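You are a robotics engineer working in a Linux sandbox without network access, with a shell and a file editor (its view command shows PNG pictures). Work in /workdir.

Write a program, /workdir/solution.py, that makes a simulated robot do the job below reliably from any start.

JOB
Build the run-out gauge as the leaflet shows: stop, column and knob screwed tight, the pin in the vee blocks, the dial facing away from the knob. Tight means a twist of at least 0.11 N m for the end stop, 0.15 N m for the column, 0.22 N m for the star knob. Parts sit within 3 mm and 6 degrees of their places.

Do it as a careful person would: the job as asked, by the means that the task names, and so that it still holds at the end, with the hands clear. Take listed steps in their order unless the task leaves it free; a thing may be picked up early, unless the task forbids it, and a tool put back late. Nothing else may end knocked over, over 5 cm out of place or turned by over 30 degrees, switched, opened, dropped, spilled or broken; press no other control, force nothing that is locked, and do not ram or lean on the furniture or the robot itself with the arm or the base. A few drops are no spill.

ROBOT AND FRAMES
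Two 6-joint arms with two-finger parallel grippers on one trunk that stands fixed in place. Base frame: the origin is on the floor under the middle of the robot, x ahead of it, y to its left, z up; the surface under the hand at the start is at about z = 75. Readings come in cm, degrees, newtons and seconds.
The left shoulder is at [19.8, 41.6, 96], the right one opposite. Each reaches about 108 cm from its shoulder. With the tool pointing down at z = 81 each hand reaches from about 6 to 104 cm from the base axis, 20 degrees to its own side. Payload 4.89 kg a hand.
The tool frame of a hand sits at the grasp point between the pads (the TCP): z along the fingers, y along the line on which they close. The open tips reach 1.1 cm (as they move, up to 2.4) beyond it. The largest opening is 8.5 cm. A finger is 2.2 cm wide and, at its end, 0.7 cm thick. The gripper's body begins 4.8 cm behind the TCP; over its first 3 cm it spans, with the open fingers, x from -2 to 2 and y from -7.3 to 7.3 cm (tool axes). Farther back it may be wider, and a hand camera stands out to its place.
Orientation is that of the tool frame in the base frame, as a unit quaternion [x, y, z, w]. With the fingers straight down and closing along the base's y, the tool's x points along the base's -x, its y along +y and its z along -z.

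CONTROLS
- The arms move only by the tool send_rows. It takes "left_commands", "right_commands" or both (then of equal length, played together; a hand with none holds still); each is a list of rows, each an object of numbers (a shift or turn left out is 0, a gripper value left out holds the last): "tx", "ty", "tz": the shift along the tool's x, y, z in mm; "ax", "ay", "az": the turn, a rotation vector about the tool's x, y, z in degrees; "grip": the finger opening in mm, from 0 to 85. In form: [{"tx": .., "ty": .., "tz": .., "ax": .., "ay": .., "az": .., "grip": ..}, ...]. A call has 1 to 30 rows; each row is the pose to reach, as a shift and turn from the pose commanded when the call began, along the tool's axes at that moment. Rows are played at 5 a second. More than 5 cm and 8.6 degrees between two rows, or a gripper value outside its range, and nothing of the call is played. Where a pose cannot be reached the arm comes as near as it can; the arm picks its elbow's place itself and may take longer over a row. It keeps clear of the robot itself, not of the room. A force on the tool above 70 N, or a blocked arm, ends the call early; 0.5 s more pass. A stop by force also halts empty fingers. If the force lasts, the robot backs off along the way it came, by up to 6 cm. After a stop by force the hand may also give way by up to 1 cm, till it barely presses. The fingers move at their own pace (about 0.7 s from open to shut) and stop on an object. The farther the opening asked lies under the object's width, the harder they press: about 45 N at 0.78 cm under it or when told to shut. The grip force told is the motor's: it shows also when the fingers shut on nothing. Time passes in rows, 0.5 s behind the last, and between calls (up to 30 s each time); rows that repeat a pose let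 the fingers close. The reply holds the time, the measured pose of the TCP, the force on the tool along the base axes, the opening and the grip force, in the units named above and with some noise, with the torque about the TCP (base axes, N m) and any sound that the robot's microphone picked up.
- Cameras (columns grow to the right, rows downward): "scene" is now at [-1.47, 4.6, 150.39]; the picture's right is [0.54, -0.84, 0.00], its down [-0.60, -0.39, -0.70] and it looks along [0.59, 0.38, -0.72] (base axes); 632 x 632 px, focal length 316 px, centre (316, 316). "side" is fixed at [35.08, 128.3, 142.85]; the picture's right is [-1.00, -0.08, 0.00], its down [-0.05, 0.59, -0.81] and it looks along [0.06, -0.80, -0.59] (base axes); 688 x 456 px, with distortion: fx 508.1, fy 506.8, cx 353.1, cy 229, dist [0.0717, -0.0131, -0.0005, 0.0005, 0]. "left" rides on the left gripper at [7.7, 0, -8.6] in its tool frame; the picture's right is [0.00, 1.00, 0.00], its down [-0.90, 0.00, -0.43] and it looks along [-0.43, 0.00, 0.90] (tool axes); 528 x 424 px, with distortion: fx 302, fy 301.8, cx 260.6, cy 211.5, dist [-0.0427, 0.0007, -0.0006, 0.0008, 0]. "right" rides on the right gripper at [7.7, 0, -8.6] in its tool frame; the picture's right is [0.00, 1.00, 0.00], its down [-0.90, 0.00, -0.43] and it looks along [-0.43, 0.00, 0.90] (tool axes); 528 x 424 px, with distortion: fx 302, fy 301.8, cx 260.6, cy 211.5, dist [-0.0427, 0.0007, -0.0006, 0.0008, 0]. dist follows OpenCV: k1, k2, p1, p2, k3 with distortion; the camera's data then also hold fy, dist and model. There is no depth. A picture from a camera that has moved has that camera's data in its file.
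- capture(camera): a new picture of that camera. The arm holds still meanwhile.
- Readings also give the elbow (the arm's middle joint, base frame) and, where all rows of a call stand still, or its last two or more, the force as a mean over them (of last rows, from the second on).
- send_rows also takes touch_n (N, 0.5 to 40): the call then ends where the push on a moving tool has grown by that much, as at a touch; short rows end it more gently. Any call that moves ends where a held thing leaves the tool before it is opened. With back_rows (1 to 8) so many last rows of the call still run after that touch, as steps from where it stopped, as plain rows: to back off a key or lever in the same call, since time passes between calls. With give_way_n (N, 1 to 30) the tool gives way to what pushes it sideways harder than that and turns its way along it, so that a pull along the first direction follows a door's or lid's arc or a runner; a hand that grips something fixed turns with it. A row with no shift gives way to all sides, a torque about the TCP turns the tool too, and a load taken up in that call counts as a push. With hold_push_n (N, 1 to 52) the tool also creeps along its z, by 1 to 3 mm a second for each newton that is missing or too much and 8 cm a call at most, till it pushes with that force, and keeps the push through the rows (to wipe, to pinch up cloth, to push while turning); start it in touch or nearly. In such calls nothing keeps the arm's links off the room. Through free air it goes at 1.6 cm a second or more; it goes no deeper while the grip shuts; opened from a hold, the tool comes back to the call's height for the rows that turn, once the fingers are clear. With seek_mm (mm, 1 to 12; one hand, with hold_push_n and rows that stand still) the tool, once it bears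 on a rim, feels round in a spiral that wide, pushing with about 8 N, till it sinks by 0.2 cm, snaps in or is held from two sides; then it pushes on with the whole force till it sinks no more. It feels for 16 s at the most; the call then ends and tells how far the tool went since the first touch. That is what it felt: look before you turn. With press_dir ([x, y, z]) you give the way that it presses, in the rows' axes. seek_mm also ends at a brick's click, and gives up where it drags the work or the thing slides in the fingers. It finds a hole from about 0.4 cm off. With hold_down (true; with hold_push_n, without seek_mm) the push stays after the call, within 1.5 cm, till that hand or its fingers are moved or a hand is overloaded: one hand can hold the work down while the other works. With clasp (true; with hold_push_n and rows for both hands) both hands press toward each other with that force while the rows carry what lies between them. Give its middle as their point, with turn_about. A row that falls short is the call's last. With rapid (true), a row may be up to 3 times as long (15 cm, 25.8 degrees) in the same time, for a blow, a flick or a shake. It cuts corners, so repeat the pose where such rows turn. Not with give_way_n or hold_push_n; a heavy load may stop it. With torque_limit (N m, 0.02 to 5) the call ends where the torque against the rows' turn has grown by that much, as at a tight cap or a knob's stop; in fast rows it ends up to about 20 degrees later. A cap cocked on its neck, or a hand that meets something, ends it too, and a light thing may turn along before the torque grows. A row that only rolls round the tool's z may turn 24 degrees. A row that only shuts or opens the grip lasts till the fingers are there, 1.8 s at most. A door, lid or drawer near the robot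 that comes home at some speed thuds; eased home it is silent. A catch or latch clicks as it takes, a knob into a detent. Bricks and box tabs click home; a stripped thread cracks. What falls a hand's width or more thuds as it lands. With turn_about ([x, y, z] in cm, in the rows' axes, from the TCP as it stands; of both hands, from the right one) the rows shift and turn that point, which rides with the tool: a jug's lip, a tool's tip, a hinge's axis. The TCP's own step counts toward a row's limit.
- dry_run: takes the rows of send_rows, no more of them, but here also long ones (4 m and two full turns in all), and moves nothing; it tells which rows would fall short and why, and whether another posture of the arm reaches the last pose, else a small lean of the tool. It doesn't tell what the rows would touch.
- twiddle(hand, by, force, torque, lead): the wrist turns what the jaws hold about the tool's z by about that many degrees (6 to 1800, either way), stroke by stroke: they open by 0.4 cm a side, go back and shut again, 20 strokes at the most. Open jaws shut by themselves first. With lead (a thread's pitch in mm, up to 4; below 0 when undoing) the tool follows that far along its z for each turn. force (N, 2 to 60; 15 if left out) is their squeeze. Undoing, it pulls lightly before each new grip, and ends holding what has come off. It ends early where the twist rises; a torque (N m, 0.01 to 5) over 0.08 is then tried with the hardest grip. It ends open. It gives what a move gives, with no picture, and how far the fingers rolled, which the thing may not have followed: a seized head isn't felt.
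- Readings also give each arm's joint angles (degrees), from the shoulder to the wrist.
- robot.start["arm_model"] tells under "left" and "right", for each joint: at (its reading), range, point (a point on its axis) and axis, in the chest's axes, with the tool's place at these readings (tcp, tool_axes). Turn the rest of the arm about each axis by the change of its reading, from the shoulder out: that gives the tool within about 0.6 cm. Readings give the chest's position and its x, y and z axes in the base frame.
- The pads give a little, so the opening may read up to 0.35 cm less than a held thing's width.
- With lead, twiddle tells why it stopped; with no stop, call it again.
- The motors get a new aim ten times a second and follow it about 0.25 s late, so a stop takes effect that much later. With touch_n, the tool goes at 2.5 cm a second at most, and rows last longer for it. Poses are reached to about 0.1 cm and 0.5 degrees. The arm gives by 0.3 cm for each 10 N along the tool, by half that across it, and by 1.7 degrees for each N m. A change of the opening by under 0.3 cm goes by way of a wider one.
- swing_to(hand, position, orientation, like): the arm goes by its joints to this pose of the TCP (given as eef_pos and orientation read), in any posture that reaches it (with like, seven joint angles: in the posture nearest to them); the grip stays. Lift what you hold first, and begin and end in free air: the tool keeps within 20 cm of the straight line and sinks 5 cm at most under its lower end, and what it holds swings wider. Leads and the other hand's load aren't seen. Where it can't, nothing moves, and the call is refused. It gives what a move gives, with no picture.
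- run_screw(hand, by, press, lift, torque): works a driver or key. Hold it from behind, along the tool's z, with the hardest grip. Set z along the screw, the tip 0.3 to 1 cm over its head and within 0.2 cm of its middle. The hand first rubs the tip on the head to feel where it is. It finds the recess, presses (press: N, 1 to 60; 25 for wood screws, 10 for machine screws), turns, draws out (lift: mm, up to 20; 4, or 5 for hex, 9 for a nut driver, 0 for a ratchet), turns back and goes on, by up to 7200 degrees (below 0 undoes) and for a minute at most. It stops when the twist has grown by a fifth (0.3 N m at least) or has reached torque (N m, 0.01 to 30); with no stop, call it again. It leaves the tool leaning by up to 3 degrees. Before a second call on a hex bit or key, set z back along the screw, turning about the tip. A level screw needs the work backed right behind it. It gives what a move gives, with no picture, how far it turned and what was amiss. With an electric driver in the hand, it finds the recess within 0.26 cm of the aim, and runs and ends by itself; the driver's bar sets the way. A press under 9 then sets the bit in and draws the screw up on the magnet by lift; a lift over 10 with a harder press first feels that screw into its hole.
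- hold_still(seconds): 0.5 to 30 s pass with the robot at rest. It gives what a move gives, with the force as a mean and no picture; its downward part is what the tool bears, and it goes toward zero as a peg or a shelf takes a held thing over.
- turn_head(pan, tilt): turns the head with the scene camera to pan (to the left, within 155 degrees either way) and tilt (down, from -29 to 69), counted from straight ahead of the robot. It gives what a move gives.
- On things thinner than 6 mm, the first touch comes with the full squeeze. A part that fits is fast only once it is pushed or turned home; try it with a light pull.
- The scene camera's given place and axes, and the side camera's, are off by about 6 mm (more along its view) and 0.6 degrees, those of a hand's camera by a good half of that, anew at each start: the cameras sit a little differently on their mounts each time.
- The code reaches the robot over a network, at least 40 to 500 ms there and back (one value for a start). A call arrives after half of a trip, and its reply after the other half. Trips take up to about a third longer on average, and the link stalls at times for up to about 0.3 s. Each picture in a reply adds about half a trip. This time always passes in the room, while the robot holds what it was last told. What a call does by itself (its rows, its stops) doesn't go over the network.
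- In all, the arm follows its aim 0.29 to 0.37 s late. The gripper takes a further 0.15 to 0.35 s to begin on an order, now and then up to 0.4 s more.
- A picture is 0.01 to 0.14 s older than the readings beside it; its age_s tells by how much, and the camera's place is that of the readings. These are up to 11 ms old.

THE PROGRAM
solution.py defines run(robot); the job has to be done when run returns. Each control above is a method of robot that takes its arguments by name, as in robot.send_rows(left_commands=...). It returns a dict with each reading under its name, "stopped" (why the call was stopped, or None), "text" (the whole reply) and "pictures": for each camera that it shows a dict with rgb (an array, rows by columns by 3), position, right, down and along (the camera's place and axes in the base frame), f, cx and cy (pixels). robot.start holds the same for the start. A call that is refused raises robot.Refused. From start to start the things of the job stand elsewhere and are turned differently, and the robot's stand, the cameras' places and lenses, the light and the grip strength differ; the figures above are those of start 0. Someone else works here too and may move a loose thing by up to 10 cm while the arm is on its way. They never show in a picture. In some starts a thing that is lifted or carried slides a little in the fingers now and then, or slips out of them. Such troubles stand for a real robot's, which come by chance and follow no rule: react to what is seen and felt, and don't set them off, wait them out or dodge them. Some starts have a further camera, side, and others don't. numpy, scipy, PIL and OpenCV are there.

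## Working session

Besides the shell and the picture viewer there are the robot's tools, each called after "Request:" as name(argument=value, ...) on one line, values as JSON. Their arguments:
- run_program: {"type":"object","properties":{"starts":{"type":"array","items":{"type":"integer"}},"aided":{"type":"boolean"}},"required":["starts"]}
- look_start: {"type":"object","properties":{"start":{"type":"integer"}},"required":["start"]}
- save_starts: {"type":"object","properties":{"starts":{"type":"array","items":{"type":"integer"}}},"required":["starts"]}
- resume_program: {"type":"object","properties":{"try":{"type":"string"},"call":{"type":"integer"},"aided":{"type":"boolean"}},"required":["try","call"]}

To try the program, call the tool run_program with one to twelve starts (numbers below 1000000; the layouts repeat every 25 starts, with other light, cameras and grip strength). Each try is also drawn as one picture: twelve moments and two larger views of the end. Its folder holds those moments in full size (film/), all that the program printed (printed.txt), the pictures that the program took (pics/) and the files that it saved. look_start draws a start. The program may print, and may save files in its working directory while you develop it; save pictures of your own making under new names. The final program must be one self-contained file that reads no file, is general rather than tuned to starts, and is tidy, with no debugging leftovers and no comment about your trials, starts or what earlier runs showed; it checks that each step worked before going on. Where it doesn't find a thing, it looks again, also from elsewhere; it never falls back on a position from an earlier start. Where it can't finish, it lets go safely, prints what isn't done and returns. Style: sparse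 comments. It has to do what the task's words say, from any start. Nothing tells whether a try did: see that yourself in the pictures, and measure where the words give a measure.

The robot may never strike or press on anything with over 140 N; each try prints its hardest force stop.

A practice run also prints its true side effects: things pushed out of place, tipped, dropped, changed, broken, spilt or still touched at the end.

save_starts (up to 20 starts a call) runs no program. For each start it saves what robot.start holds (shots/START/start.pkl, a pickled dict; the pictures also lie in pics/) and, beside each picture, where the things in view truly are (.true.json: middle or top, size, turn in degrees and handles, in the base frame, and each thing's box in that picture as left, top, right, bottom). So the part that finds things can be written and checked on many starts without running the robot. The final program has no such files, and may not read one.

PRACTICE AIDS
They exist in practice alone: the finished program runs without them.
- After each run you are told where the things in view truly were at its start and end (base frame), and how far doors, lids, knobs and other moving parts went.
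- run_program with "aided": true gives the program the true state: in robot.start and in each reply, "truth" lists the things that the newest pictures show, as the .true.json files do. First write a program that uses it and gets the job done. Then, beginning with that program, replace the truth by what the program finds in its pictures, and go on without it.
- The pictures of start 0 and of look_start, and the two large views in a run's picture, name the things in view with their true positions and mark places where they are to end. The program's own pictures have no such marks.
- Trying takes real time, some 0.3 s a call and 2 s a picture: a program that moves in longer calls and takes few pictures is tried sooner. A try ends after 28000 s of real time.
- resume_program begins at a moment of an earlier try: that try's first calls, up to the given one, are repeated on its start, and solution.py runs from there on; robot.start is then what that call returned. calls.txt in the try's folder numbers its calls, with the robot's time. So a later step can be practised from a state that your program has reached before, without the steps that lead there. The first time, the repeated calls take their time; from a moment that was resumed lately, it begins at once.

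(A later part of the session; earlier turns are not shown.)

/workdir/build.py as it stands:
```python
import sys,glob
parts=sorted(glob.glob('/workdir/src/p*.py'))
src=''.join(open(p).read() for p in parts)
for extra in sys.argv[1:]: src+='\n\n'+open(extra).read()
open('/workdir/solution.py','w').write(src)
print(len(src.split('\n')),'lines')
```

```bash
cd /workdir && wc -l src/*.py dev/debug.py && python3 build.py dev/debug.py && python3 -c "import solution" && python3 -m pyflakes solution.py; cat dev/debug.py
```

```text
  185 src/p0_geometry.py
  187 src/p1_kinematics.py
  355 src/p2_vision.py
  144 src/p3_parts.py
   87 src/p4_hand.py
  112 src/p5_bench.py
  270 src/p6_finder.py
  479 src/p7_fitter.py
   80 dev/debug.py
 1899 total
1902 lines
# ---- development logging
import pickle, time, traceback
np.set_printoptions(suppress=True, precision=2, linewidth=200)
_log = open('log.txt', 'w'); _S = {'n': 0, 'rig': None, 'f': None, 'calls': 0, 'cpu': time.process_time()}
def log(*a):
    t = _S['rig'].now.get('t', 0) if _S['rig'] else 0
    print('%4d %6.0f' % (_S['calls'], t), *a, file=_log, flush=True)
def _p(T):
    return None if T is None else '(%.2f %.2f %.2f y%.1f t%.1f)' % (*T[:3, 3], heading(T[:3, 0]), angle_between(T[:3, 2], Z))
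def _wrap(cls, name, before=None, after=None):
    old = getattr(cls, name)
    def new(self, *a, **k):
        c = before(self, *a, **k) if before else None
        r = old(self, *a, **k)
        if after: after(self, c, r, *a, **k)
        return r
    setattr(cls, name, new)
def _truth(name, near):
    L = [t for t in _S.get('truth', []) if t['name'].endswith(name)]
    if not L or near is None: return ''
    t = min(L, key=lambda t: norm(np.subtract(t['centre'], near)))
    return 'TRUE c%s z%s y%.0f t%.0f d%s' % (t['centre'], t['foot_top_z'], t['yaw'], t['tilt'], near - t['centre'])
def _call(self, c, r, control, **k):
    _S['rig'] = self; _S['calls'] += 1
    if control == 'capture': _S['truth'] = r.get('truth', [])
    opts = {a: (np.round(b, 2).tolist() if a == 'press_dir' else b) for a, b in k.items() if 'commands' not in a}
    if r.get('stopped') or control == 'twiddle' or any(a in k for a in ('touch_n', 'seek_mm', 'torque_limit', 'hold_push_n')):
        s = k.get('hand') or ('left' if 'left_commands' in k else 'right')
        log('   ', control, opts, '|', (r.get('stopped') or '').split('; the comm')[0].replace('the force on the tool changed by as much as was asked', 'TOUCH').replace(' hand)', ')').replace('stopped in ', ''), '| pos', r[s + '_eef_pos'], 'F', r[s + '_ft_force'], 'M', r[s + '_moment'], 'gap', r[s + '_finger_gap'])
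        if control == 'twiddle' or 'seek_mm' in k: log('      TEXT', ' '.join(l for l in r['text'].split('\n') if not l.startswith(('left_', 'right_', 'chest', 'head', 't:', 'truth', 'stopped', 'left joints', 'right joints')))[:300])
    elif 'sound' in r.get('text', '').lower() or 'thud' in r.get('text', '').lower():
        log('    SOUND', [l for l in r['text'].split('\n') if 'ound' in l or 'thud' in l][:2])
_wrap(Rig, 'call', None, _call)
def _look(self, c, v, hand):
    _S['n'] += 1; v.n = _S['n']
    pic = dict(v.picture); pic['rgb'] = cv2.imencode('.png', pic['rgb'])[1]
    pickle.dump((pic, v.tool, v.gap, hand.mount, [(t.name, t.pose, getattr(t, 'fitted', 0)) for t in [self.base, self.holder, self.leaflet] + self.parts],
                 _S.get('truth'), v.table, hand.side, hand.part and hand.part.name, self.edges), open('v%03d.pkl' % v.n, 'wb'))
    log('  view', v.n, hand.side, _p(v.tool))
_wrap(Bench, 'look', None, _look)
def _near(self, c, r, thing, views, radius):
    sc, T = r
    log('  nearby', thing.name, 'r', radius, 'score %.2f %.2f' % (sc, 0 if T is None else rate(self.sights(views, thing), thing.shape, thing.tint, T, least_seen=.15)[0]), _p(c), '->', _p(T), _truth(thing.name, None if T is None else apply(T, thing.shape.centre)))
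_wrap(Finder, 'nearby', lambda s, t, *a: t.pose, _near)
_wrap(Finder, 'sweep', None, lambda s, c, r, thing, views, *a: log('  sweep', thing.name, [getattr(v, 'n', 0) for v in views], '%.2f' % r[0], _p(r[1])))
_wrap(Finder, 'over_seat', None, lambda s, c, r, thing, views: log('  over_seat', thing.name, '%.2f' % r[0], _p(r[1])))
_wrap(Finder, 'inspect', None, lambda s, c, r, thing, point, rests: log('  inspect', thing.name, point, bool(r), _p(thing.pose)))
_wrap(Fitter, 'check_base', None, lambda s, c, r, hand, view: log('  base score %.2f' % rate(s.sights([view], s.base), BASE, 'green', s.base.pose, least_seen=.05)[0], 'exposure %.2f' % exposure(s.sights([view], s.base), BASE, s.base.pose), r))
_wrap(Finder, 'calibrate', None, lambda s, c, r, hand: log('CAL', hand.side, len(r), hand.mount[:3, 3], rotvec(hand.mount[:3, :3]), _p(s.base.pose)))
_wrap(Finder, 'survey', None, lambda s, c, r: [log('FOUND', t.name, _p(t.pose)) for t in [s.base, s.holder, s.leaflet] + s.parts])
_wrap(Finder, 'move_base', lambda s, T: log('  base', _p(s.base.pose), '->', _p(T)))
_wrap(Fitter, 'fit_part', lambda s, p: log('==== PART', p.name, _p(p.pose), 'seat', _p(s.seat_of(p)), 'cpu %.0f' % (time.process_time() - _S['cpu'])))
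def _choose(s, c, r, part):
    pl = r[0]
    log('  plan', pl.hand.side, 'grip', [g is pl.grip for g in part.grips].index(True), 'tilt %.0f' % angle_between(pl.pick[:3, 2], -Z), _p(pl.pick), 'seat' if r[1] else 'STOPOVER', _p(pl.target))
_wrap(Planner, 'choose', None, _choose)
_wrap(Fitter, 'take', None, lambda s, c, r, part, plan: log('  took', part.name, 'gap %.2f' % plan.hand.gap, 'F', plan.hand.reading('ft_force'), 'grip', plan.hand.reading('gripper_force')))
def _load(s, c, r, hand, view, *a):
    d = inv(c) @ hand.grasp
    log('  load', apply(hand.grasp, hand.grip.point) - apply(c, hand.grip.point), 'turn %.1f' % turn_between(c, hand.grasp), 'gap %.2f' % hand.gap,
        'score %.2f' % rate(s.sights([view], hand.part), hand.part.shape, hand.part.tint, view.tool @ hand.grasp)[0],
        _truth(hand.part.name, apply(view.tool @ hand.grasp, hand.part.shape.centre)))
_wrap(Fitter, 'check_load', lambda s, h, *a: h.grasp, _load)
_wrap(Fitter, 'lower', None, lambda s, c, r, hand, goal: log('  lowered', _p(hand.pose @ hand.grasp), 'over goal %.2f' % (hand.pose[2, 3] - goal[2, 3])))
_wrap(Fitter, 'insert', None, lambda s, c, r, hand, turn: log('  inserted', _p(hand.pose @ hand.grasp), 'seat', _p(s.seat_of(hand.part))))
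def _conf(s, c, r, part, views, *a):
    log('  confirm', part.name, [v.n for v in views], 'score %.2f' % (rate(s.sights(views, part), part.shape, part.tint, part.pose if r is None else r, least_seen=.15)[0]), _p(part.pose), '->', _p(r), _truth(part.name, apply(part.pose if r is None else r, part.shape.centre)))
_wrap(Finder, 'confirm', None, _conf)
_wrap(Planner, 'plan_stroke', None, lambda s, c, r, part, *a: log('  stroke', r[0].hand.side, 'tilt %.0f' % angle_between(r[0].pick[:3, 2], -Z), _p(r[0].pick), '->', _p(r[0].target)))
_wrap(Fitter, 'review', lambda s: log('==== REVIEW'), lambda s, c, r: log('  review', r, s.dial_error(s.parts[-1]) if s.parts[-1].pose is not None else ''))
_print = print
def print(*a, **k):
    if 'file' in k or 'ot done' in a[0] or 'is built' in a[0]: _print(*a, **k)
    if 'file' not in k: log('>>>', *a)
_run = run
def run(robot):
    try: _run(robot)
    except Exception:
        log(traceback.format_exc()); _print('EXCEPTION', traceback.format_exc()[-200:])
    log('END cpu %.0f' % (time.process_time() - _S['cpu']))
python3.13: No module named pyflakes
```

```bash
cd /workdir && cat src/p0*.py src/p1*.py src/p2*.py
```

```text
"""Builds the run-out gauge. Lengths are in cm, angles in degrees, poses are 4 x 4 matrices."""
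from collections import namedtuple
from functools import lru_cache
from itertools import chain, product

import cv2
import numpy as np
from numpy.linalg import inv, norm
from scipy.spatial import ConvexHull, Delaunay, cKDTree
from scipy.spatial.transform import Rotation

X, Y, Z = np.eye(3)
TABLE = 75.0


class Trouble(Exception):
    """A step did not go as planned."""


class OutOfReach(Trouble):
    """A part cannot be taken as it lies."""


# ---------------------------------------------------------------- geometry

def rot(axis, angle=1.0):
    return cv2.Rodrigues(np.asarray(axis, float) * np.radians(angle))[0]


def rotvec(R):
    return Rotation.from_matrix(R).as_rotvec(degrees=True)


def unit(v):
    return v / (norm(v, axis=-1, keepdims=True) + 1e-12)


def frame(p=(0, 0, 0), R=np.eye(3)):
    T = np.eye(4)
    T[:3, :3], T[:3, 3] = R, p
    return T


def spin(angle, axis=Z):
    return frame(R=rot(axis, angle))


def nudge(v):
    return frame(v[:3], rot(v[3:]))


def slide(x, y, yaw, z=0.0):
    return frame((x, y, z), rot(Z, yaw))


def apply(T, points):
    return np.asarray(points, float) @ T[:3, :3].T + T[:3, 3]


def shifted(T, shift):
    return frame(T[:3, 3] + shift, T[:3, :3])


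def about(point, motion):
    """The motion taken about a point, along the axes that the point is given in."""
    return frame(point) @ motion @ frame(-np.asarray(point))


def blend(a, b, share):
    turn = rot(rotvec(a[:3, :3].T @ b[:3, :3]), share)
    return frame(a[:3, 3] + (b[:3, 3] - a[:3, 3]) * share, a[:3, :3] @ turn)


def raised(T, height):
    return shifted(T, height * Z)


def backed(T, length):
    return T @ frame(-length * Z)


def level_gap(p, q):
    return norm((p - q)[..., :2], axis=-1)


def distance(a, b):
    return norm(a[:3, 3] - b[:3, 3])


def angle_between(u, v):
    return np.degrees(np.arccos(np.clip(u @ v, -1, 1)))


def turn_between(a, b):
    return np.degrees(np.arccos(np.clip(((a[:3, :3] * b[:3, :3]).sum() - 1) / 2, -1, 1)))


def wrap(angle, period=360):
    return (angle + period / 2) % period - period / 2


def heading(v):
    return np.degrees(np.arctan2(v[1], v[0]))


def aligning(u, v):
    """The least rotation that takes the direction u to v."""
    return rot(unit(np.cross(u, v)), angle_between(u, v))


def pointing_down(yaw, pitch=0.0):
    """Tool axes with the camera behind the fingers, which lean by pitch toward the heading yaw."""
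    return rot(Z, yaw) @ rot(-Y, pitch) @ np.diag([-1.0, 1.0, -1.0])


def box(x0, x1, y0, y1, z0, z1):
    return np.array(list(product((x0, x1), (y0, y1), (z0, z1))), float)


def circle(r, z, x=0.0, y=0.0, n=24):
    a = np.arange(n) * 2 * np.pi / n
    return np.c_[x + r * np.cos(a), y + r * np.sin(a), np.full(n, z)]


def oblong(x, y, width, length, z):
    return np.array([(x + i * width / 2, y + j * length / 2, z) for i, j in ((-1, -1), (1, -1), (1, 1), (-1, 1))])


def cylinder(r, z0, z1, bevel=0.0, x=0.0, y=0.0, n=24):
    rings = [(r - bevel, z0), (r, z0 + bevel), (r, z1 - bevel), (r - bevel, z1)] if bevel else [(r, z0), (r, z1)]
    return np.vstack([circle(a, z, x, y, n) for a, z in rings])


def disc(centre, radius, step):
    """Grid points within a circle, at the table's height."""
    ticks = np.arange(-(radius // step), radius // step + 1) * step
    grid = np.array(list(product(ticks, ticks, [0.0])))
    return grid[norm(grid, axis=1) <= radius] + [centre[0], centre[1], TABLE]


def ramp(value, low, high):
    return np.clip((value - low) / (high - low), 0, 1)


class Solid:
    """A union of convex pieces."""

    def __init__(self, pieces):
        self.pieces = pieces
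        self.hulls = [ConvexHull(p) for p in pieces]
        planes = [np.unique(h.equations.round(5), axis=0) for h in self.hulls]
        self.first = np.cumsum([0] + [len(p) for p in planes[:-1]])
        self.planes = np.vstack(planes)
        self.corners = np.vstack(pieces)
        self.centre = (self.corners.min(0) + self.corners.max(0)) / 2
        self.radius = norm(self.corners - self.centre, axis=1).max()

    def gap_to(self, points, limit=4.0):
        """Distance to the nearest point, erring low; negative inside."""
        near = points[((points - self.centre) ** 2).sum(1) < (self.radius + limit) ** 2]
        if not len(near):
            return limit
        depth = self.planes[:, :3] @ near.T + self.planes[:, 3:]
        return min(limit, min(part.max(0).min() for part in np.split(depth, self.first[1:])))

    def lowest(self, T):
        return apply(T, self.corners)[:, 2].min()

    def hides(self, points, eye, shrink=0.03):
        a = points @ self.planes[:, :3].T + self.planes[:, 3] + shrink
        b = self.planes[:, :3] @ eye + self.planes[:, 3] + shrink
        t = a / (a - b + 1e-12)
        enter = np.maximum.reduceat(np.where(a > 0, np.where(b > 0, 2, t), 0), self.first, axis=1)
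        leave = np.minimum.reduceat(np.where((b > 0) & (a <= 0), t, 1), self.first, axis=1)
        return (enter < leave).any(1)

    def surface(self, pitch):
        points = []
        for hull in self.hulls:
            for a, b, c in hull.points[hull.simplices]:
                n = int(max(norm(b - a), norm(c - a), norm(c - b)) / pitch * 1.5) + 1
                u, v = np.triu_indices(n + 1)
                points.append(a + np.outer(u, b - a) / n + np.outer(v - u, c - a) / n)
        points = np.vstack(points)
        return points[np.unique(np.round(points / pitch), axis=0, return_index=True)[1]]


# ---------------------------------------------------------------- the robot's body

SIDES = ('left', 'right')
MIRROR = {'left': np.diag([1.0, -1.0, 1.0, 1.0]), 'right': np.eye(4)}
ROOT = np.array([6.0, -42.0, 96.0])
UPPER, FORE, OFFSET, WRIST, HAND = 42.5, 39.2, 13.4, 10.0, 24.2
LIMITS = np.array([[-165, 165], [-90, 108], [14, 158], [-60, 268], [15, 165], [-168, 168]])
OPEN = 8.5
LENS = np.array([7.7, 0.0, -8.6])
LENS_PITCH = 25.5


def root_of(side):
    return apply(MIRROR[side], ROOT)


def joints(side, T):
    """Joint angles for a tool pose, or None where it is out of reach."""
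    T = MIRROR[side] @ T @ MIRROR[side]
    x, t = T[:3, 0], T[:3, 2]
    wrist = T[:3, 3] - HAND * t - ROOT
    radius = np.hypot(*wrist[:2])
    if radius <= OFFSET + 1:
        return None
    pan = np.arctan2(wrist[1], wrist[0]) - np.arcsin(OFFSET / radius)
    u, v = np.array([np.cos(pan), np.sin(pan), 0]), np.array([-np.sin(pan), np.cos(pan), 0])
    w = unit(t @ u * Z - t[2] * u)
    out, up = (wrist - WRIST * w) @ u, (wrist - WRIST * w)[2]
    c = (out * out + up * up - UPPER ** 2 - FORE ** 2) / (2 * UPPER * FORE)
    if abs(c) > 1:
        return None
    elbow = np.arccos(c)
    lift = np.arctan2(out, up) - np.arctan2(FORE * np.sin(elbow), UPPER + FORE * c)
    q = np.degrees([pan, lift, elbow, lift + elbow - np.arctan2(-w[2], w @ u), np.arccos(np.clip(t @ v, -1, 1)),
                    np.arctan2(T[:3, 1] @ w, -x @ w)])
    return q


def in_range(q):
    return q is not None and bool(((q > LIMITS[:, 0]) & (q < LIMITS[:, 1])).all())


def strain(side, T):
    """How awkward a pose is for an arm; infinite where it is out of reach."""
    q = joints(side, T)
    if not in_range(q):
        return np.inf
    slack = np.minimum(q - LIMITS[:, 0], LIMITS[:, 1] - q)
    return 3 * (ramp(slack, 22, 0) ** 2).sum() + abs(q[5]) / 150 + (angle_between(T[:3, 2], -Z) / 25) ** 2


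def posture(side, q):
    """The tool's pose and the points that the arm runs through, from the shoulder to the gripper."""
    pan, lift, elbow, bend, swing, roll = np.radians(q)
    u, v = np.array([np.cos(pan), np.sin(pan), 0]), np.array([-np.sin(pan), np.cos(pan), 0])
    dip = lift + elbow - bend
    w = np.cos(dip) * u - np.sin(dip) * Z
    t = (-np.sin(dip) * u - np.cos(dip) * Z) * np.sin(swing) + v * np.cos(swing)
    x = -w * np.cos(roll) - np.cross(t, w) * np.sin(roll)
    links = ROOT + np.cumsum([OFFSET * v, UPPER * (np.sin(lift) * u + np.cos(lift) * Z), -OFFSET * v,
                              FORE * (np.sin(lift + elbow) * u + np.cos(lift + elbow) * Z),
                              OFFSET * v, WRIST * w, (HAND - 14) * t], axis=0)
    T = frame(links[-1] + 14 * t, np.c_[x, np.cross(t, x), t])
    return MIRROR[side] @ T @ MIRROR[side], apply(MIRROR[side], links)


def tip_reach(gap):
    """How far the fingertips stand beyond the TCP at this opening."""
    return 2.42 - 5.715 * (1 - np.sqrt(1 - ((gap - 1.15) / 11.43) ** 2))


def finger_pieces(gap):
    e, g, pieces = tip_reach(gap), gap / 2, []
    for s in (1, -1):
        pieces.append(np.r_[box(-1.1, 1.1, s * g, s * (g + .7), e - 3.8, e),
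                            box(-.9, .9, s * g, s * (g + 1.35), e - 3.8, e - .6)])
        pieces.append(np.r_[box(-1.4, 1.4, s * g, s * (g + 1.4), e - 3.8, e - 3.7),
                            box(-1.7, 1.7, s * (g - .1), s * (g + 3.3), e - 5, e - 4.3),
                            box(-2, 2, s * .6, s * (6.4 + .23 * g), -9.5, -6.9 - .3 * g)])
    return pieces


@lru_cache(None)
def gripper_at(gap):
    body = [box(-2, 2, -3, 3, -9, -4.8), cylinder(4.3, -16, -8, n=8),
            box(2, 10.4, -1.8, 1.8, -12.4, -8), box(-6, -2, -2.1, 2.1, -12.8, -8.2)]
    return Solid(finger_pieces(gap) + body)


def gripper(gap):
    return gripper_at(round(float(gap), 1))


TRUNK = Solid([box(-11, 17.5, -55.5, 55.5, 76, 80.3), cylinder(5, 80, 156, x=-7, n=8)]
              + [cylinder(8, 80, 104, x=6, y=y, n=12) for y in (42, -42)]).surface(2.0)


def segment_gap(points, a, b):
    share = np.clip((points - a) @ (b - a) / ((b - a) @ (b - a)), 0, 1)
    return np.sqrt(((points - a - np.outer(share, b - a)) ** 2).sum(1).min())


def clearance(side, T, gap, cloud, load=None):
    """Room round the arm and its load at a tool pose; -9 where that pose cannot be taken."""
    q = joints(side, T)
    if not in_range(q):
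        return -9.0
    hand, links, to_tool = gripper(gap), posture(side, q)[1], inv(T)
    if hand.lowest(T) < TABLE + .05 or links[:, 2].min() < TABLE + 8:
        return -9.0
    room = hand.gap_to(apply(to_tool, np.r_[cloud, TRUNK]))
    upper_arm = links[0] + np.outer(np.linspace(-.1, .8, 12), links[1] - links[0])
    room = min(room, hand.gap_to(apply(to_tool, upper_arm), 12) - 6.5)
    tall = cloud[cloud[:, 2] > links[2:, 2].min() - 11]
    if len(tall):
        room = min(room, min(segment_gap(tall, a, b) for a, b in zip(links[2:], links[3:])) - 7)
    if load:
        shape, grasp = load
        room = min(room, shape.gap_to(apply(inv(T @ grasp), cloud)), shape.lowest(T @ grasp) - TABLE)
    return room


def straight(a, b, step, turn=8.0):
    n = int(max(1, np.ceil(distance(a, b) / step), np.ceil(turn_between(a, b) / turn)))
    return [blend(a, b, k / n) for k in range(1, n + 1)]


def paced(path, step, turn):
    """The path as rows of even length, without its first pose."""
    effort = np.cumsum([0] + [max(distance(a, b) / step, turn_between(a, b) / turn, 1e-6)
                              for a, b in zip(path, path[1:])])
    marks = np.linspace(0, effort[-1], int(np.ceil(effort[-1])) + 1)[1:]
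    places = np.interp(marks, effort, np.arange(len(path))).clip(0, len(path) - 1.000001)
    return [blend(path[int(p)], path[int(p) + 1], p % 1) for p in places]


def leg(side, start, goal, room, margin):
    """Stretches from start to goal that keep as low as the things below allow, or None."""
    qa, qb = joints(side, start), joints(side, goal)
    if qa is None or not in_range(qb):
        return None
    n = int(max(2, (abs(qb - qa) / [1.4, 1.4, 2.5, 4, 4, 7]).max()))
    path = [posture(side, q)[0] for q in np.linspace(qa, qb, n + 1)]
    run = np.cumsum([0] + [distance(a, b) + turn_between(a, b) / 8 for a, b in zip(path, path[1:])])
    ends = room(start), room(goal)
    needs = np.minimum(margin, np.minimum(max(ends[0], 0) + run / 2, ends[1] + (run[-1] - run) / 2)) - .05
    heights = np.linspace(start[2, 3], goal[2, 3], n + 1)
    for k in range(1, n):
        while room(raised(path[k], heights[k] - path[k][2, 3])) < needs[k]:
            heights[k] += 1.5
            if heights[k] > TABLE + 48:
                return None
    heights = (heights[None] - abs(run[None] - run[:, None]) * .8).max(1)
    path = [raised(T, z - T[2, 3]) for T, z in zip(path, heights)]
    up, down = [start] + straight(start, path[0], 1.5), [path[-1]] + straight(path[-1], goal, 1.5)
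    checks = [(T, needs[0]) for T in up[2:]] + list(zip(path[1:], needs[1:])) + [(T, needs[-1]) for T in down]
    if any(room(T) < need - .4 for T, need in checks):
        return None
    return [part for part in (up, path, down) if part is path or distance(part[0], part[-1]) > .05]


def route(side, start, goal, room, margin=2.0):
    """Stretches that lead from start to goal, if need be backing out and swinging round nearer the shoulder."""
    def drawn_in(T):
        out = unit((T[:3, 3] - root_of(side)) * [1, 1, 0])
        return frame(root_of(side) + 48 * out + 15 * Z, pointing_down(heading(out)))

    def way_out(T, length):
        way = [T] + straight(T, backed(T, length), 1.5)
        return way if length == 0 or all(room(P) > min(room(T), margin) - .4 for P in way[1:]) else None

    for detour, back_start, back_goal in product((False, True), (0, 7, 15), (0, 7, 15)):
        out, into = way_out(start, back_start), way_out(goal, back_goal)
        if out is None or into is None:
            continue
        stops = [out[-1]] + ([drawn_in(start), drawn_in(goal)] if detour else []) + [into[-1]]
        way = [out] if back_start else []
        for a, b in zip(stops, stops[1:]):
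            stretches = leg(side, a, b, room, margin)
            if stretches is None:
                break
            way += stretches
        else:
            return way + ([into[::-1]] if back_goal else [])
    return None


# ---------------------------------------------------------------- seeing

BINS = 8


class Shape(Solid):
    """A solid with the edges that a camera can see: outlines, creases and marks (loop, normal of its face)."""

    def __init__(self, pieces, marks=(), pitch=.2, painted=None):
        super().__init__(pieces)
        edges = [(a, b, n, n, True) for loop, n in marks for a, b in zip(loop, np.roll(loop, -1, 0))]
        marked = len(edges)
        for hull in self.hulls:
            normals = hull.equations[:, :3]
            for i, (triangle, neighbours) in enumerate(zip(hull.simplices, hull.neighbors)):
                for k, j in enumerate(neighbours):
                    bend = normals[i] @ normals[j]
                    if j > i and bend < .9999:
                        edges.append((*hull.points[np.delete(triangle, k)], normals[i], normals[j], bend < .55))
        rows = []
        for k, (a, b, n1, n2, sharp) in enumerate(edges):
            length = norm(b - a)
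            n = max(1, round(length / pitch))
            rows += [np.r_[a + (b - a) * (i + .5) / n, (b - a) / length, n1, n2, sharp, k < marked, length / n / pitch]
< truncated lines 399-460 >
...ximum(piece[:, 2], -8)
                outline = cv2.convexHull(self.project(apply(tool, piece)).clip(-900, 1500).astype(np.int32))
                cv2.fillConvexPoly(self.free, outline, 0)
                cv2.polylines(self.free, [outline], True, 0, 16 if (mount == np.eye(4)).all() else 3)
        for point in links:
            depth = (point - self.eye) @ self.pose[:3, 2]
            if depth > .6 * norm(point - self.eye):
                centre = self.project(point).clip(-3000, 3000).astype(int).tolist()
                cv2.circle(self.free, centre, int(8 * self.K[0, 0] * norm(point - self.eye) / depth ** 2), 0, -1)
        self.table = np.median(self.rgb[self.free > 0], axis=0)
        self.cache = {}

    def remount(self, mount):
        self.pose = self.given @ mount
        self.eye, self.matrix = self.pose[:3, 3], self.pose[:3, :3] @ self.K.T

    def project(self, points):
        h = (points - self.eye) @ self.matrix
        return h[..., :2] / np.maximum(h[..., 2:], .5)

    def pixel(self, uv):
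        u, v = (uv + .5).astype(np.int32).T
        return (v.clip(0, self.height - 1) * self.width + u.clip(0, self.width - 1)).T

    def scale(self, point):
        return self.K[0, 0] / max((point - self.eye) @ self.pose[:3, 2], 5)

    def depths(self, things):
        """For each pixel, how far one can see past the fingers and these things."""
        depth = np.where(self.free > 0, np.float32(1e3), np.float32(-1e3))
        for thing in things:
            eye, rays = apply(inv(thing.pose), self.eye), inv(self.matrix) @ thing.pose[:3, :3]
            if (apply(thing.pose, thing.shape.centre) - self.eye) @ self.pose[:3, 2] < -thing.shape.radius:
                continue
            for piece, planes in zip(thing.shape.pieces, np.split(thing.shape.planes, thing.shape.first[1:])):
                h = (apply(thing.pose, piece) - self.eye) @ self.matrix
                uv = h[:, :2] / h[:, 2:] if h[:, 2].min() > 1 else np.array([[0, 0], [self.width, self.height]])
                u0, v0 = np.clip(uv.min(0), 0, [self.width, self.height]).astype(int)
                u1, v1 = np.clip(uv.max(0) + 2, 0, [self.width, self.height]).astype(int)
                u, v = np.arange(u0, u1, dtype=np.float32), np.arange(v0, v1, dtype=np.float32)[:, None]
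                enter, leave = np.zeros((v1 - v0, u1 - u0), np.float32), np.float32(1e3)
                for (a, b, c), outside in zip((planes[:, :3] @ rays.T).tolist(), (planes[:, :3] @ eye + planes[:, 3]).tolist()):
                    closing = -(a * u + b * v + c)
                    t = outside / np.maximum(closing, 1e-6) if outside > 0 else outside / np.minimum(closing, -1e-6)
                    enter, leave = (np.maximum(enter, t), leave) if outside > 0 else (enter, np.minimum(leave, t))
                window = depth[v0:v1, u0:u1]
                np.minimum(window, np.where(enter < leave, enter, 1e3), out=window)
        return depth.ravel()

    def shows(self, points, depths):
        return (points - self.eye) @ self.pose[:3, 2] < depths[self.pixel(self.project(points))] + .15

    def balance(self, spots, things=()):
        """Takes the table's colour from these spots on it."""
        points = spots[self.shows(spots, self.depths(things))]
        if len(points) > 20:
            self.table = np.median(self.rgb.reshape(-1, 3)[self.pixel(self.project(points))], axis=0)
            self.cache = {}

    def tint(self, name):
        if name not in self.cache:
            logs = np.log((cv2.GaussianBlur(self.rgb, (0, 0), .8) + 6) / (self.table + 6))
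            self.cache[name] = TINTS[name](*logs.transpose(2, 0, 1)).ravel()
        return self.cache[name]

    def response(self, spread):
        """For each edge direction and pixel, whether such an edge lies within the spread."""
        spread = int(np.clip(round(spread), 0, 8))
        if spread not in self.cache:
            rgb = self.rgb / np.float32(self.table.mean())
            gx, gy = cv2.Sobel(rgb, -1, 1, 0, scale=1 / 8), cv2.Sobel(rgb, -1, 0, 1, scale=1 / 8)
            xx, xy, yy = [(a * b).mean(2) for a, b in ((gx, gx), (gx, gy), (gy, gy))]
            size = np.sqrt(xx + yy)
            crest = ramp(size / (cv2.dilate(size, np.ones((3, 3))) + 1e-6), .6, .9) * ramp(size, .008, .05)
            normal = np.arctan2(2 * xy, xx - yy) / 2
            maps = []
            for k in range(BINS):
                edge = crest * ramp(abs(np.cos(normal - k * np.pi / BINS)), .8, .97)
                near = cv2.dilate(edge, cv2.getStructuringElement(cv2.MORPH_ELLIPSE, (2 * spread + 1,) * 2))
                near = cv2.GaussianBlur(near, (0, 0), .5 + .3 * spread)
                maps.append((near - .6 * cv2.blur(near, (21 + 6 * spread,) * 2)).astype(np.float16).ravel())
            self.cache[spread] = np.array(maps)
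        return self.cache[spread]

    def trace(self, shape, T, i):
        """Pixels and normals of edge samples."""
        points = apply(T, shape.points[i])
        uv = self.project(points)
        along = unit(self.project(points + .02 * shape.tangents[i] @ T[:3, :3].T) - uv)
        return uv, np.c_[-along[:, 1], along[:, 0]]

    def outline(self, shape, T, depths):
        i = shape.edges(apply(inv(T), self.eye))
        i = i[self.shows(apply(T, shape.points[i]), depths)]
        return (i, *self.trace(shape, T, i))

    def snap(self, uv, normals, reach):
        """Offset and strength of the likeliest edge along each normal."""
        d = np.arange(-reach - 1, reach + 1.01, .5)
        q = (uv[:, None] + normals[:, None] * d[:, None]).astype(np.float32)
        profile = cv2.remap(self.rgb, q[..., 0], q[..., 1], cv2.INTER_LINEAR)
        slope = norm(profile[:, 2:] - profile[:, :-2], axis=2)
        d, middle, rows = d[2:-2], slope[:, 1:-1], np.arange(len(uv))
        peak = (middle >= slope[:, :-2]) & (middle >= slope[:, 2:])
        j = (peak * np.sqrt(middle) * np.exp(-.85 * (d / reach) ** 2)).argmax(1)
        a, b, c = slope[rows, j], slope[rows, j + 1], slope[rows, j + 2]
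        return d[j] + (.25 * (a - c) / np.minimum(a - 2 * b + c, -1e-3)).clip(-.5, .5), peak[rows, j] * ramp(b, 2, 16)

    def roughness(self, T, radius, z):
        """How much the brightness changes along a cylinder about this height, on the side that faces the camera."""
        facing = heading(apply(inv(T), self.eye))
        rim = np.array([rot(Z, facing + a) @ X for a in range(-60, 61, 8)]) * radius
        uv = self.project(apply(T, rim[:, None] + np.outer(z + np.arange(-.35, .36, .07), Z))).astype(np.float32)
        if not self.free.ravel()[self.pixel(uv)].all():
            return np.nan
        shade = np.log(cv2.remap(self.rgb, uv[..., 0], uv[..., 1], cv2.INTER_LINEAR).mean(2) + 25)
        return ((shade[:, 4:] - 2 * shade[:, 2:-2] + shade[:, :-4]) ** 2).mean()

    def match(self, shape, tint, T, shifts, slack, depths):
        """For each shift of the pose: the share of its edges in view, and how well edges, colour and ground agree."""
        i, beside = shape.sketch(apply(inv(T), self.eye))
        normals = self.trace(shape, T, i)[1]
        bins = np.round(np.arctan2(normals[:, 1], normals[:, 0]) / np.pi * BINS).astype(int) % BINS
        h = ((apply(T, np.r_[shape.points[i], shape.inner, beside]) - self.eye) @ self.matrix).astype(np.float32)
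        h = h + (shifts @ self.matrix).astype(np.float32)[:, None]
        pixel = self.pixel(h[..., :2] / np.maximum(h[..., 2:], .5))
        n, m = len(i), len(i) + len(shape.inner)
        seen, ground = h[:, :m, 2] < depths[pixel[:, :m]] + .15, (depths[pixel[:, m:]] > 500) & (T[2, 3] < TABLE + 5)
        edges = self.response(slack * self.scale(T[:3, 3]))[bins, pixel[:, :n]].astype(np.float32) * seen[:, :n]
        mean = edges.sum(1) / (seen[:, :n].sum(1) + 1)
        facing = np.cos((bins[:, None] - np.arange(BINS)) * np.pi / BINS) ** 6
        weakest = ((edges @ facing + mean[:, None]) / (seen[:, :n] @ facing + 1)).min(1)
        colour = (self.tint(tint)[pixel[:, n:m]] * seen[:, n:]).sum(1) / (seen[:, n:].sum(1) + .5)
        bare = ((self.tint('table')[pixel[:, m:]] * ground).sum(1) + 3) / (ground.sum(1) + 3)
        share = seen[:, :n].mean(1)
        return share, ((mean + weakest) / 2).clip(0) * ramp(colour, -.1, .6) * ramp(bare, -.1, .75) * ramp(share, -1.5, .9)


def rate(sights, shape, tint, T, shifts=np.zeros((1, 3)), slack=.05, least_seen=.45):
    """How well a shape at this pose, and at its shifts, explains the views; sights are (view, depths)."""
    total, weight = np.zeros(len(shifts)), np.zeros(len(shifts))
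    centre = apply(T, shape.centre)
    for view, depths in sights:
        uv, scale = view.project(centre), view.scale(centre)
        if (abs(uv - view.K[:2, 2]) < view.K[:2, 2] + (shape.radius + 3) * scale).all():
            share, score = view.match(shape, tint, T, shifts, slack, depths)
            share = share ** 2 * min(1, scale * shape.radius / 16)
            total, weight = total + share * score, weight + share
    return total / np.maximum(weight, least_seen)


def exposure(sights, shape, T):
    """The largest share of a shape's edges that one of the views would show."""
    return max((view.match(shape, 'table', T, np.zeros((1, 3)), .05, depths)[0][0] for view, depths in sights), default=0)


def promising(sights, shape, tint, rest, spots):
    """The spots over which the views show the right colour, with edges all round."""
    middle = spots + apply(rest, shape.centre) * Z
    votes, shown = np.zeros(len(spots)), np.zeros(len(spots))
    for view, depths in sights:
        seen = view.shows(middle, depths)
        if seen.any():
            size = int(np.clip(view.scale(middle[seen].mean(0)) * min(shape.radius, 3), 3, 41))
            likely = cv2.blur(ramp(view.tint(tint), .4, .7).reshape(view.height, -1).astype(np.float32), (size, size))
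            if shape.radius < 8:
                for edges in view.response(1).reshape(BINS // 2, 2, view.height, -1) > .4:
                    likely *= cv2.dilate(edges.any(0).astype(np.uint8), np.ones((2 * size + 3,) * 2))
            votes += seen * ramp(likely.ravel()[view.pixel(view.project(middle))], .1, .3)
            shown += seen
    return spots[votes > .6 * shown]


def scan(sights, shape, tint, rests, spots, step, keep):
    """The best few poses among these rest poses, centred over these spots."""
    tiles, found = np.unique(spots[:, :2] // max(5, step * 12), axis=0, return_inverse=True)[1].ravel(), []
    for k in np.unique(tiles):
        tile = spots[tiles == k]
        centre = tile.mean(0)
        clearest = sorted(sights, key=lambda s: -s[0].shows(tile + Z, s[1]).mean() * s[0].scale(centre))[:3]
        for rest in rests:
            T = shifted(rest, centre - apply(rest, shape.centre) * [1, 1, 0])
            scores = rate(clearest if shape.radius < 8 else sights, shape, tint, T, tile - centre, step * .6)
            found.append((scores.max(), shifted(T, tile[scores.argmax()] - centre)))
    best = []
    for score, T in sorted(found, key=lambda f: -f[0]):
        if score > .05 and len(best) < keep and all(distance(T, B) > 3 * step or turn_between(T, B) > 40 for B in best):
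            best.append(T)
    return best


def fit(scene, sigma, reaches=(6, 4, 3, 2, 2)):
    """Least-squares match of edges. scene(x) lists (view, depths, shape, pose); sigma bounds each unknown."""
    sigma = np.array(sigma, float)
    x = np.zeros(len(sigma))
    for reach in reaches:
        samples = []
        for k, (view, depths, shape, T) in enumerate(scene(x)):
            i, uv, normals = view.outline(shape, T, depths)
            if len(i):
                offset, strength = view.snap(uv, normals, reach)
                samples.append((k, i, uv + normals * offset[:, None], normals, strength * shape.weights[i]))
        if not samples:
            break

        def misfit(x):
            items = scene(x)
            return np.concatenate([((items[k][0].project(apply(items[k][3], items[k][2].points[i])) - edge) * normals).sum(1)
                                   for k, i, edge, normals, _ in samples])

        strength, start = np.concatenate([s[4] for s in samples]), misfit(x)
        J = np.array([(misfit(x + e * 1e-3) - start) / 1e-3 for e in np.eye(len(x))]).T
        change = 0 * x
        for k in range(6):
            w = strength / (1 + ((start + J @ change) / max(.5, reach * .6 ** (k + 1))) ** 2)
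            change = np.linalg.solve(J.T @ (J * w[:, None]) + np.diag(sigma ** -2), -J.T @ (w * start) - x / sigma ** 2)
        x = x + change
    return x


def refine(sights, shape, T, reaches=(4, 3, 2, 2), sigma=(1, 1, 10)):
    """The pose shifted and turned on its support, to suit the views."""
    centre = apply(T, shape.centre)

    def moved(x):
        return about(centre, slide(*x)) @ T

    return moved(fit(lambda x: [(view, depths, shape, moved(x)) for view, depths in sights], sigma, reaches))


def sharpen(sights, shape, tint, T, step, swing):
    """The best of a fine grid of poses round this one, refined."""
    centre, shifts = apply(T, shape.centre), disc((0, 0), step, step / 4.01) * [1, 1, 0]
    poses = [about(centre, spin(a)) @ T for a in np.linspace(-swing, swing, 7 if swing else 1)]
    scores = np.array([rate(sights, shape, tint, P, shifts, step / 6) for P in poses])
    k, j = np.unravel_index(scores.argmax(), scores.shape)
    return refine(sights, shape, shifted(poses[k], shifts[j]), (3, 2, 2))


def search(sights, shape, tint, rests, spots, step, keep=6):
    """Likely poses as (score, pose)."""
    swing = .8 * turn_between(*rests[:2]) if len(rests) > 1 else 0
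    poses = [sharpen(sights, shape, tint, T, step, swing) for T in scan(sights, shape, tint, rests, spots, step, keep)]
    return [(rate(sights, shape, tint, T)[0], T) for T in poses]


def table_edge(sights, origin, outward, distances):
    """The nearest long straight edge at the table's height, as (normal, offset), or None."""
    lines = []
    for turn in range(-12, 13):
        normal = rot(Z, turn) @ outward
        along = np.cross(Z, normal)
        points = origin + distances[:, None, None] * normal + np.arange(-33, 34, 1.5)[:, None] * along
        total, count = 0, 12
        for view, depths in sights:
            uv = view.project(points)
            du, dv = np.moveaxis(view.project(points + .1 * along) - uv, -1, 0)
            bins = np.round(np.arctan2(du, -dv) / np.pi * BINS).astype(int) % BINS
            seen = view.shows(points, depths)
            total = total + (view.response(2)[bins, view.pixel(uv)] * seen).sum(1, dtype=float)
            count = count + seen.sum(1)
        lines += [(score, d, normal) for score, d in zip(total / count, distances)]
    best = max(line[0] for line in lines)
    if best < .2:
        return None
    nearest = min(d for score, d, _ in lines if score > .7 * best)
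    _, d, normal = max((line for line in lines if line[1] < nearest + 1), key=lambda line: line[0])
    return normal, origin @ normal + d
```

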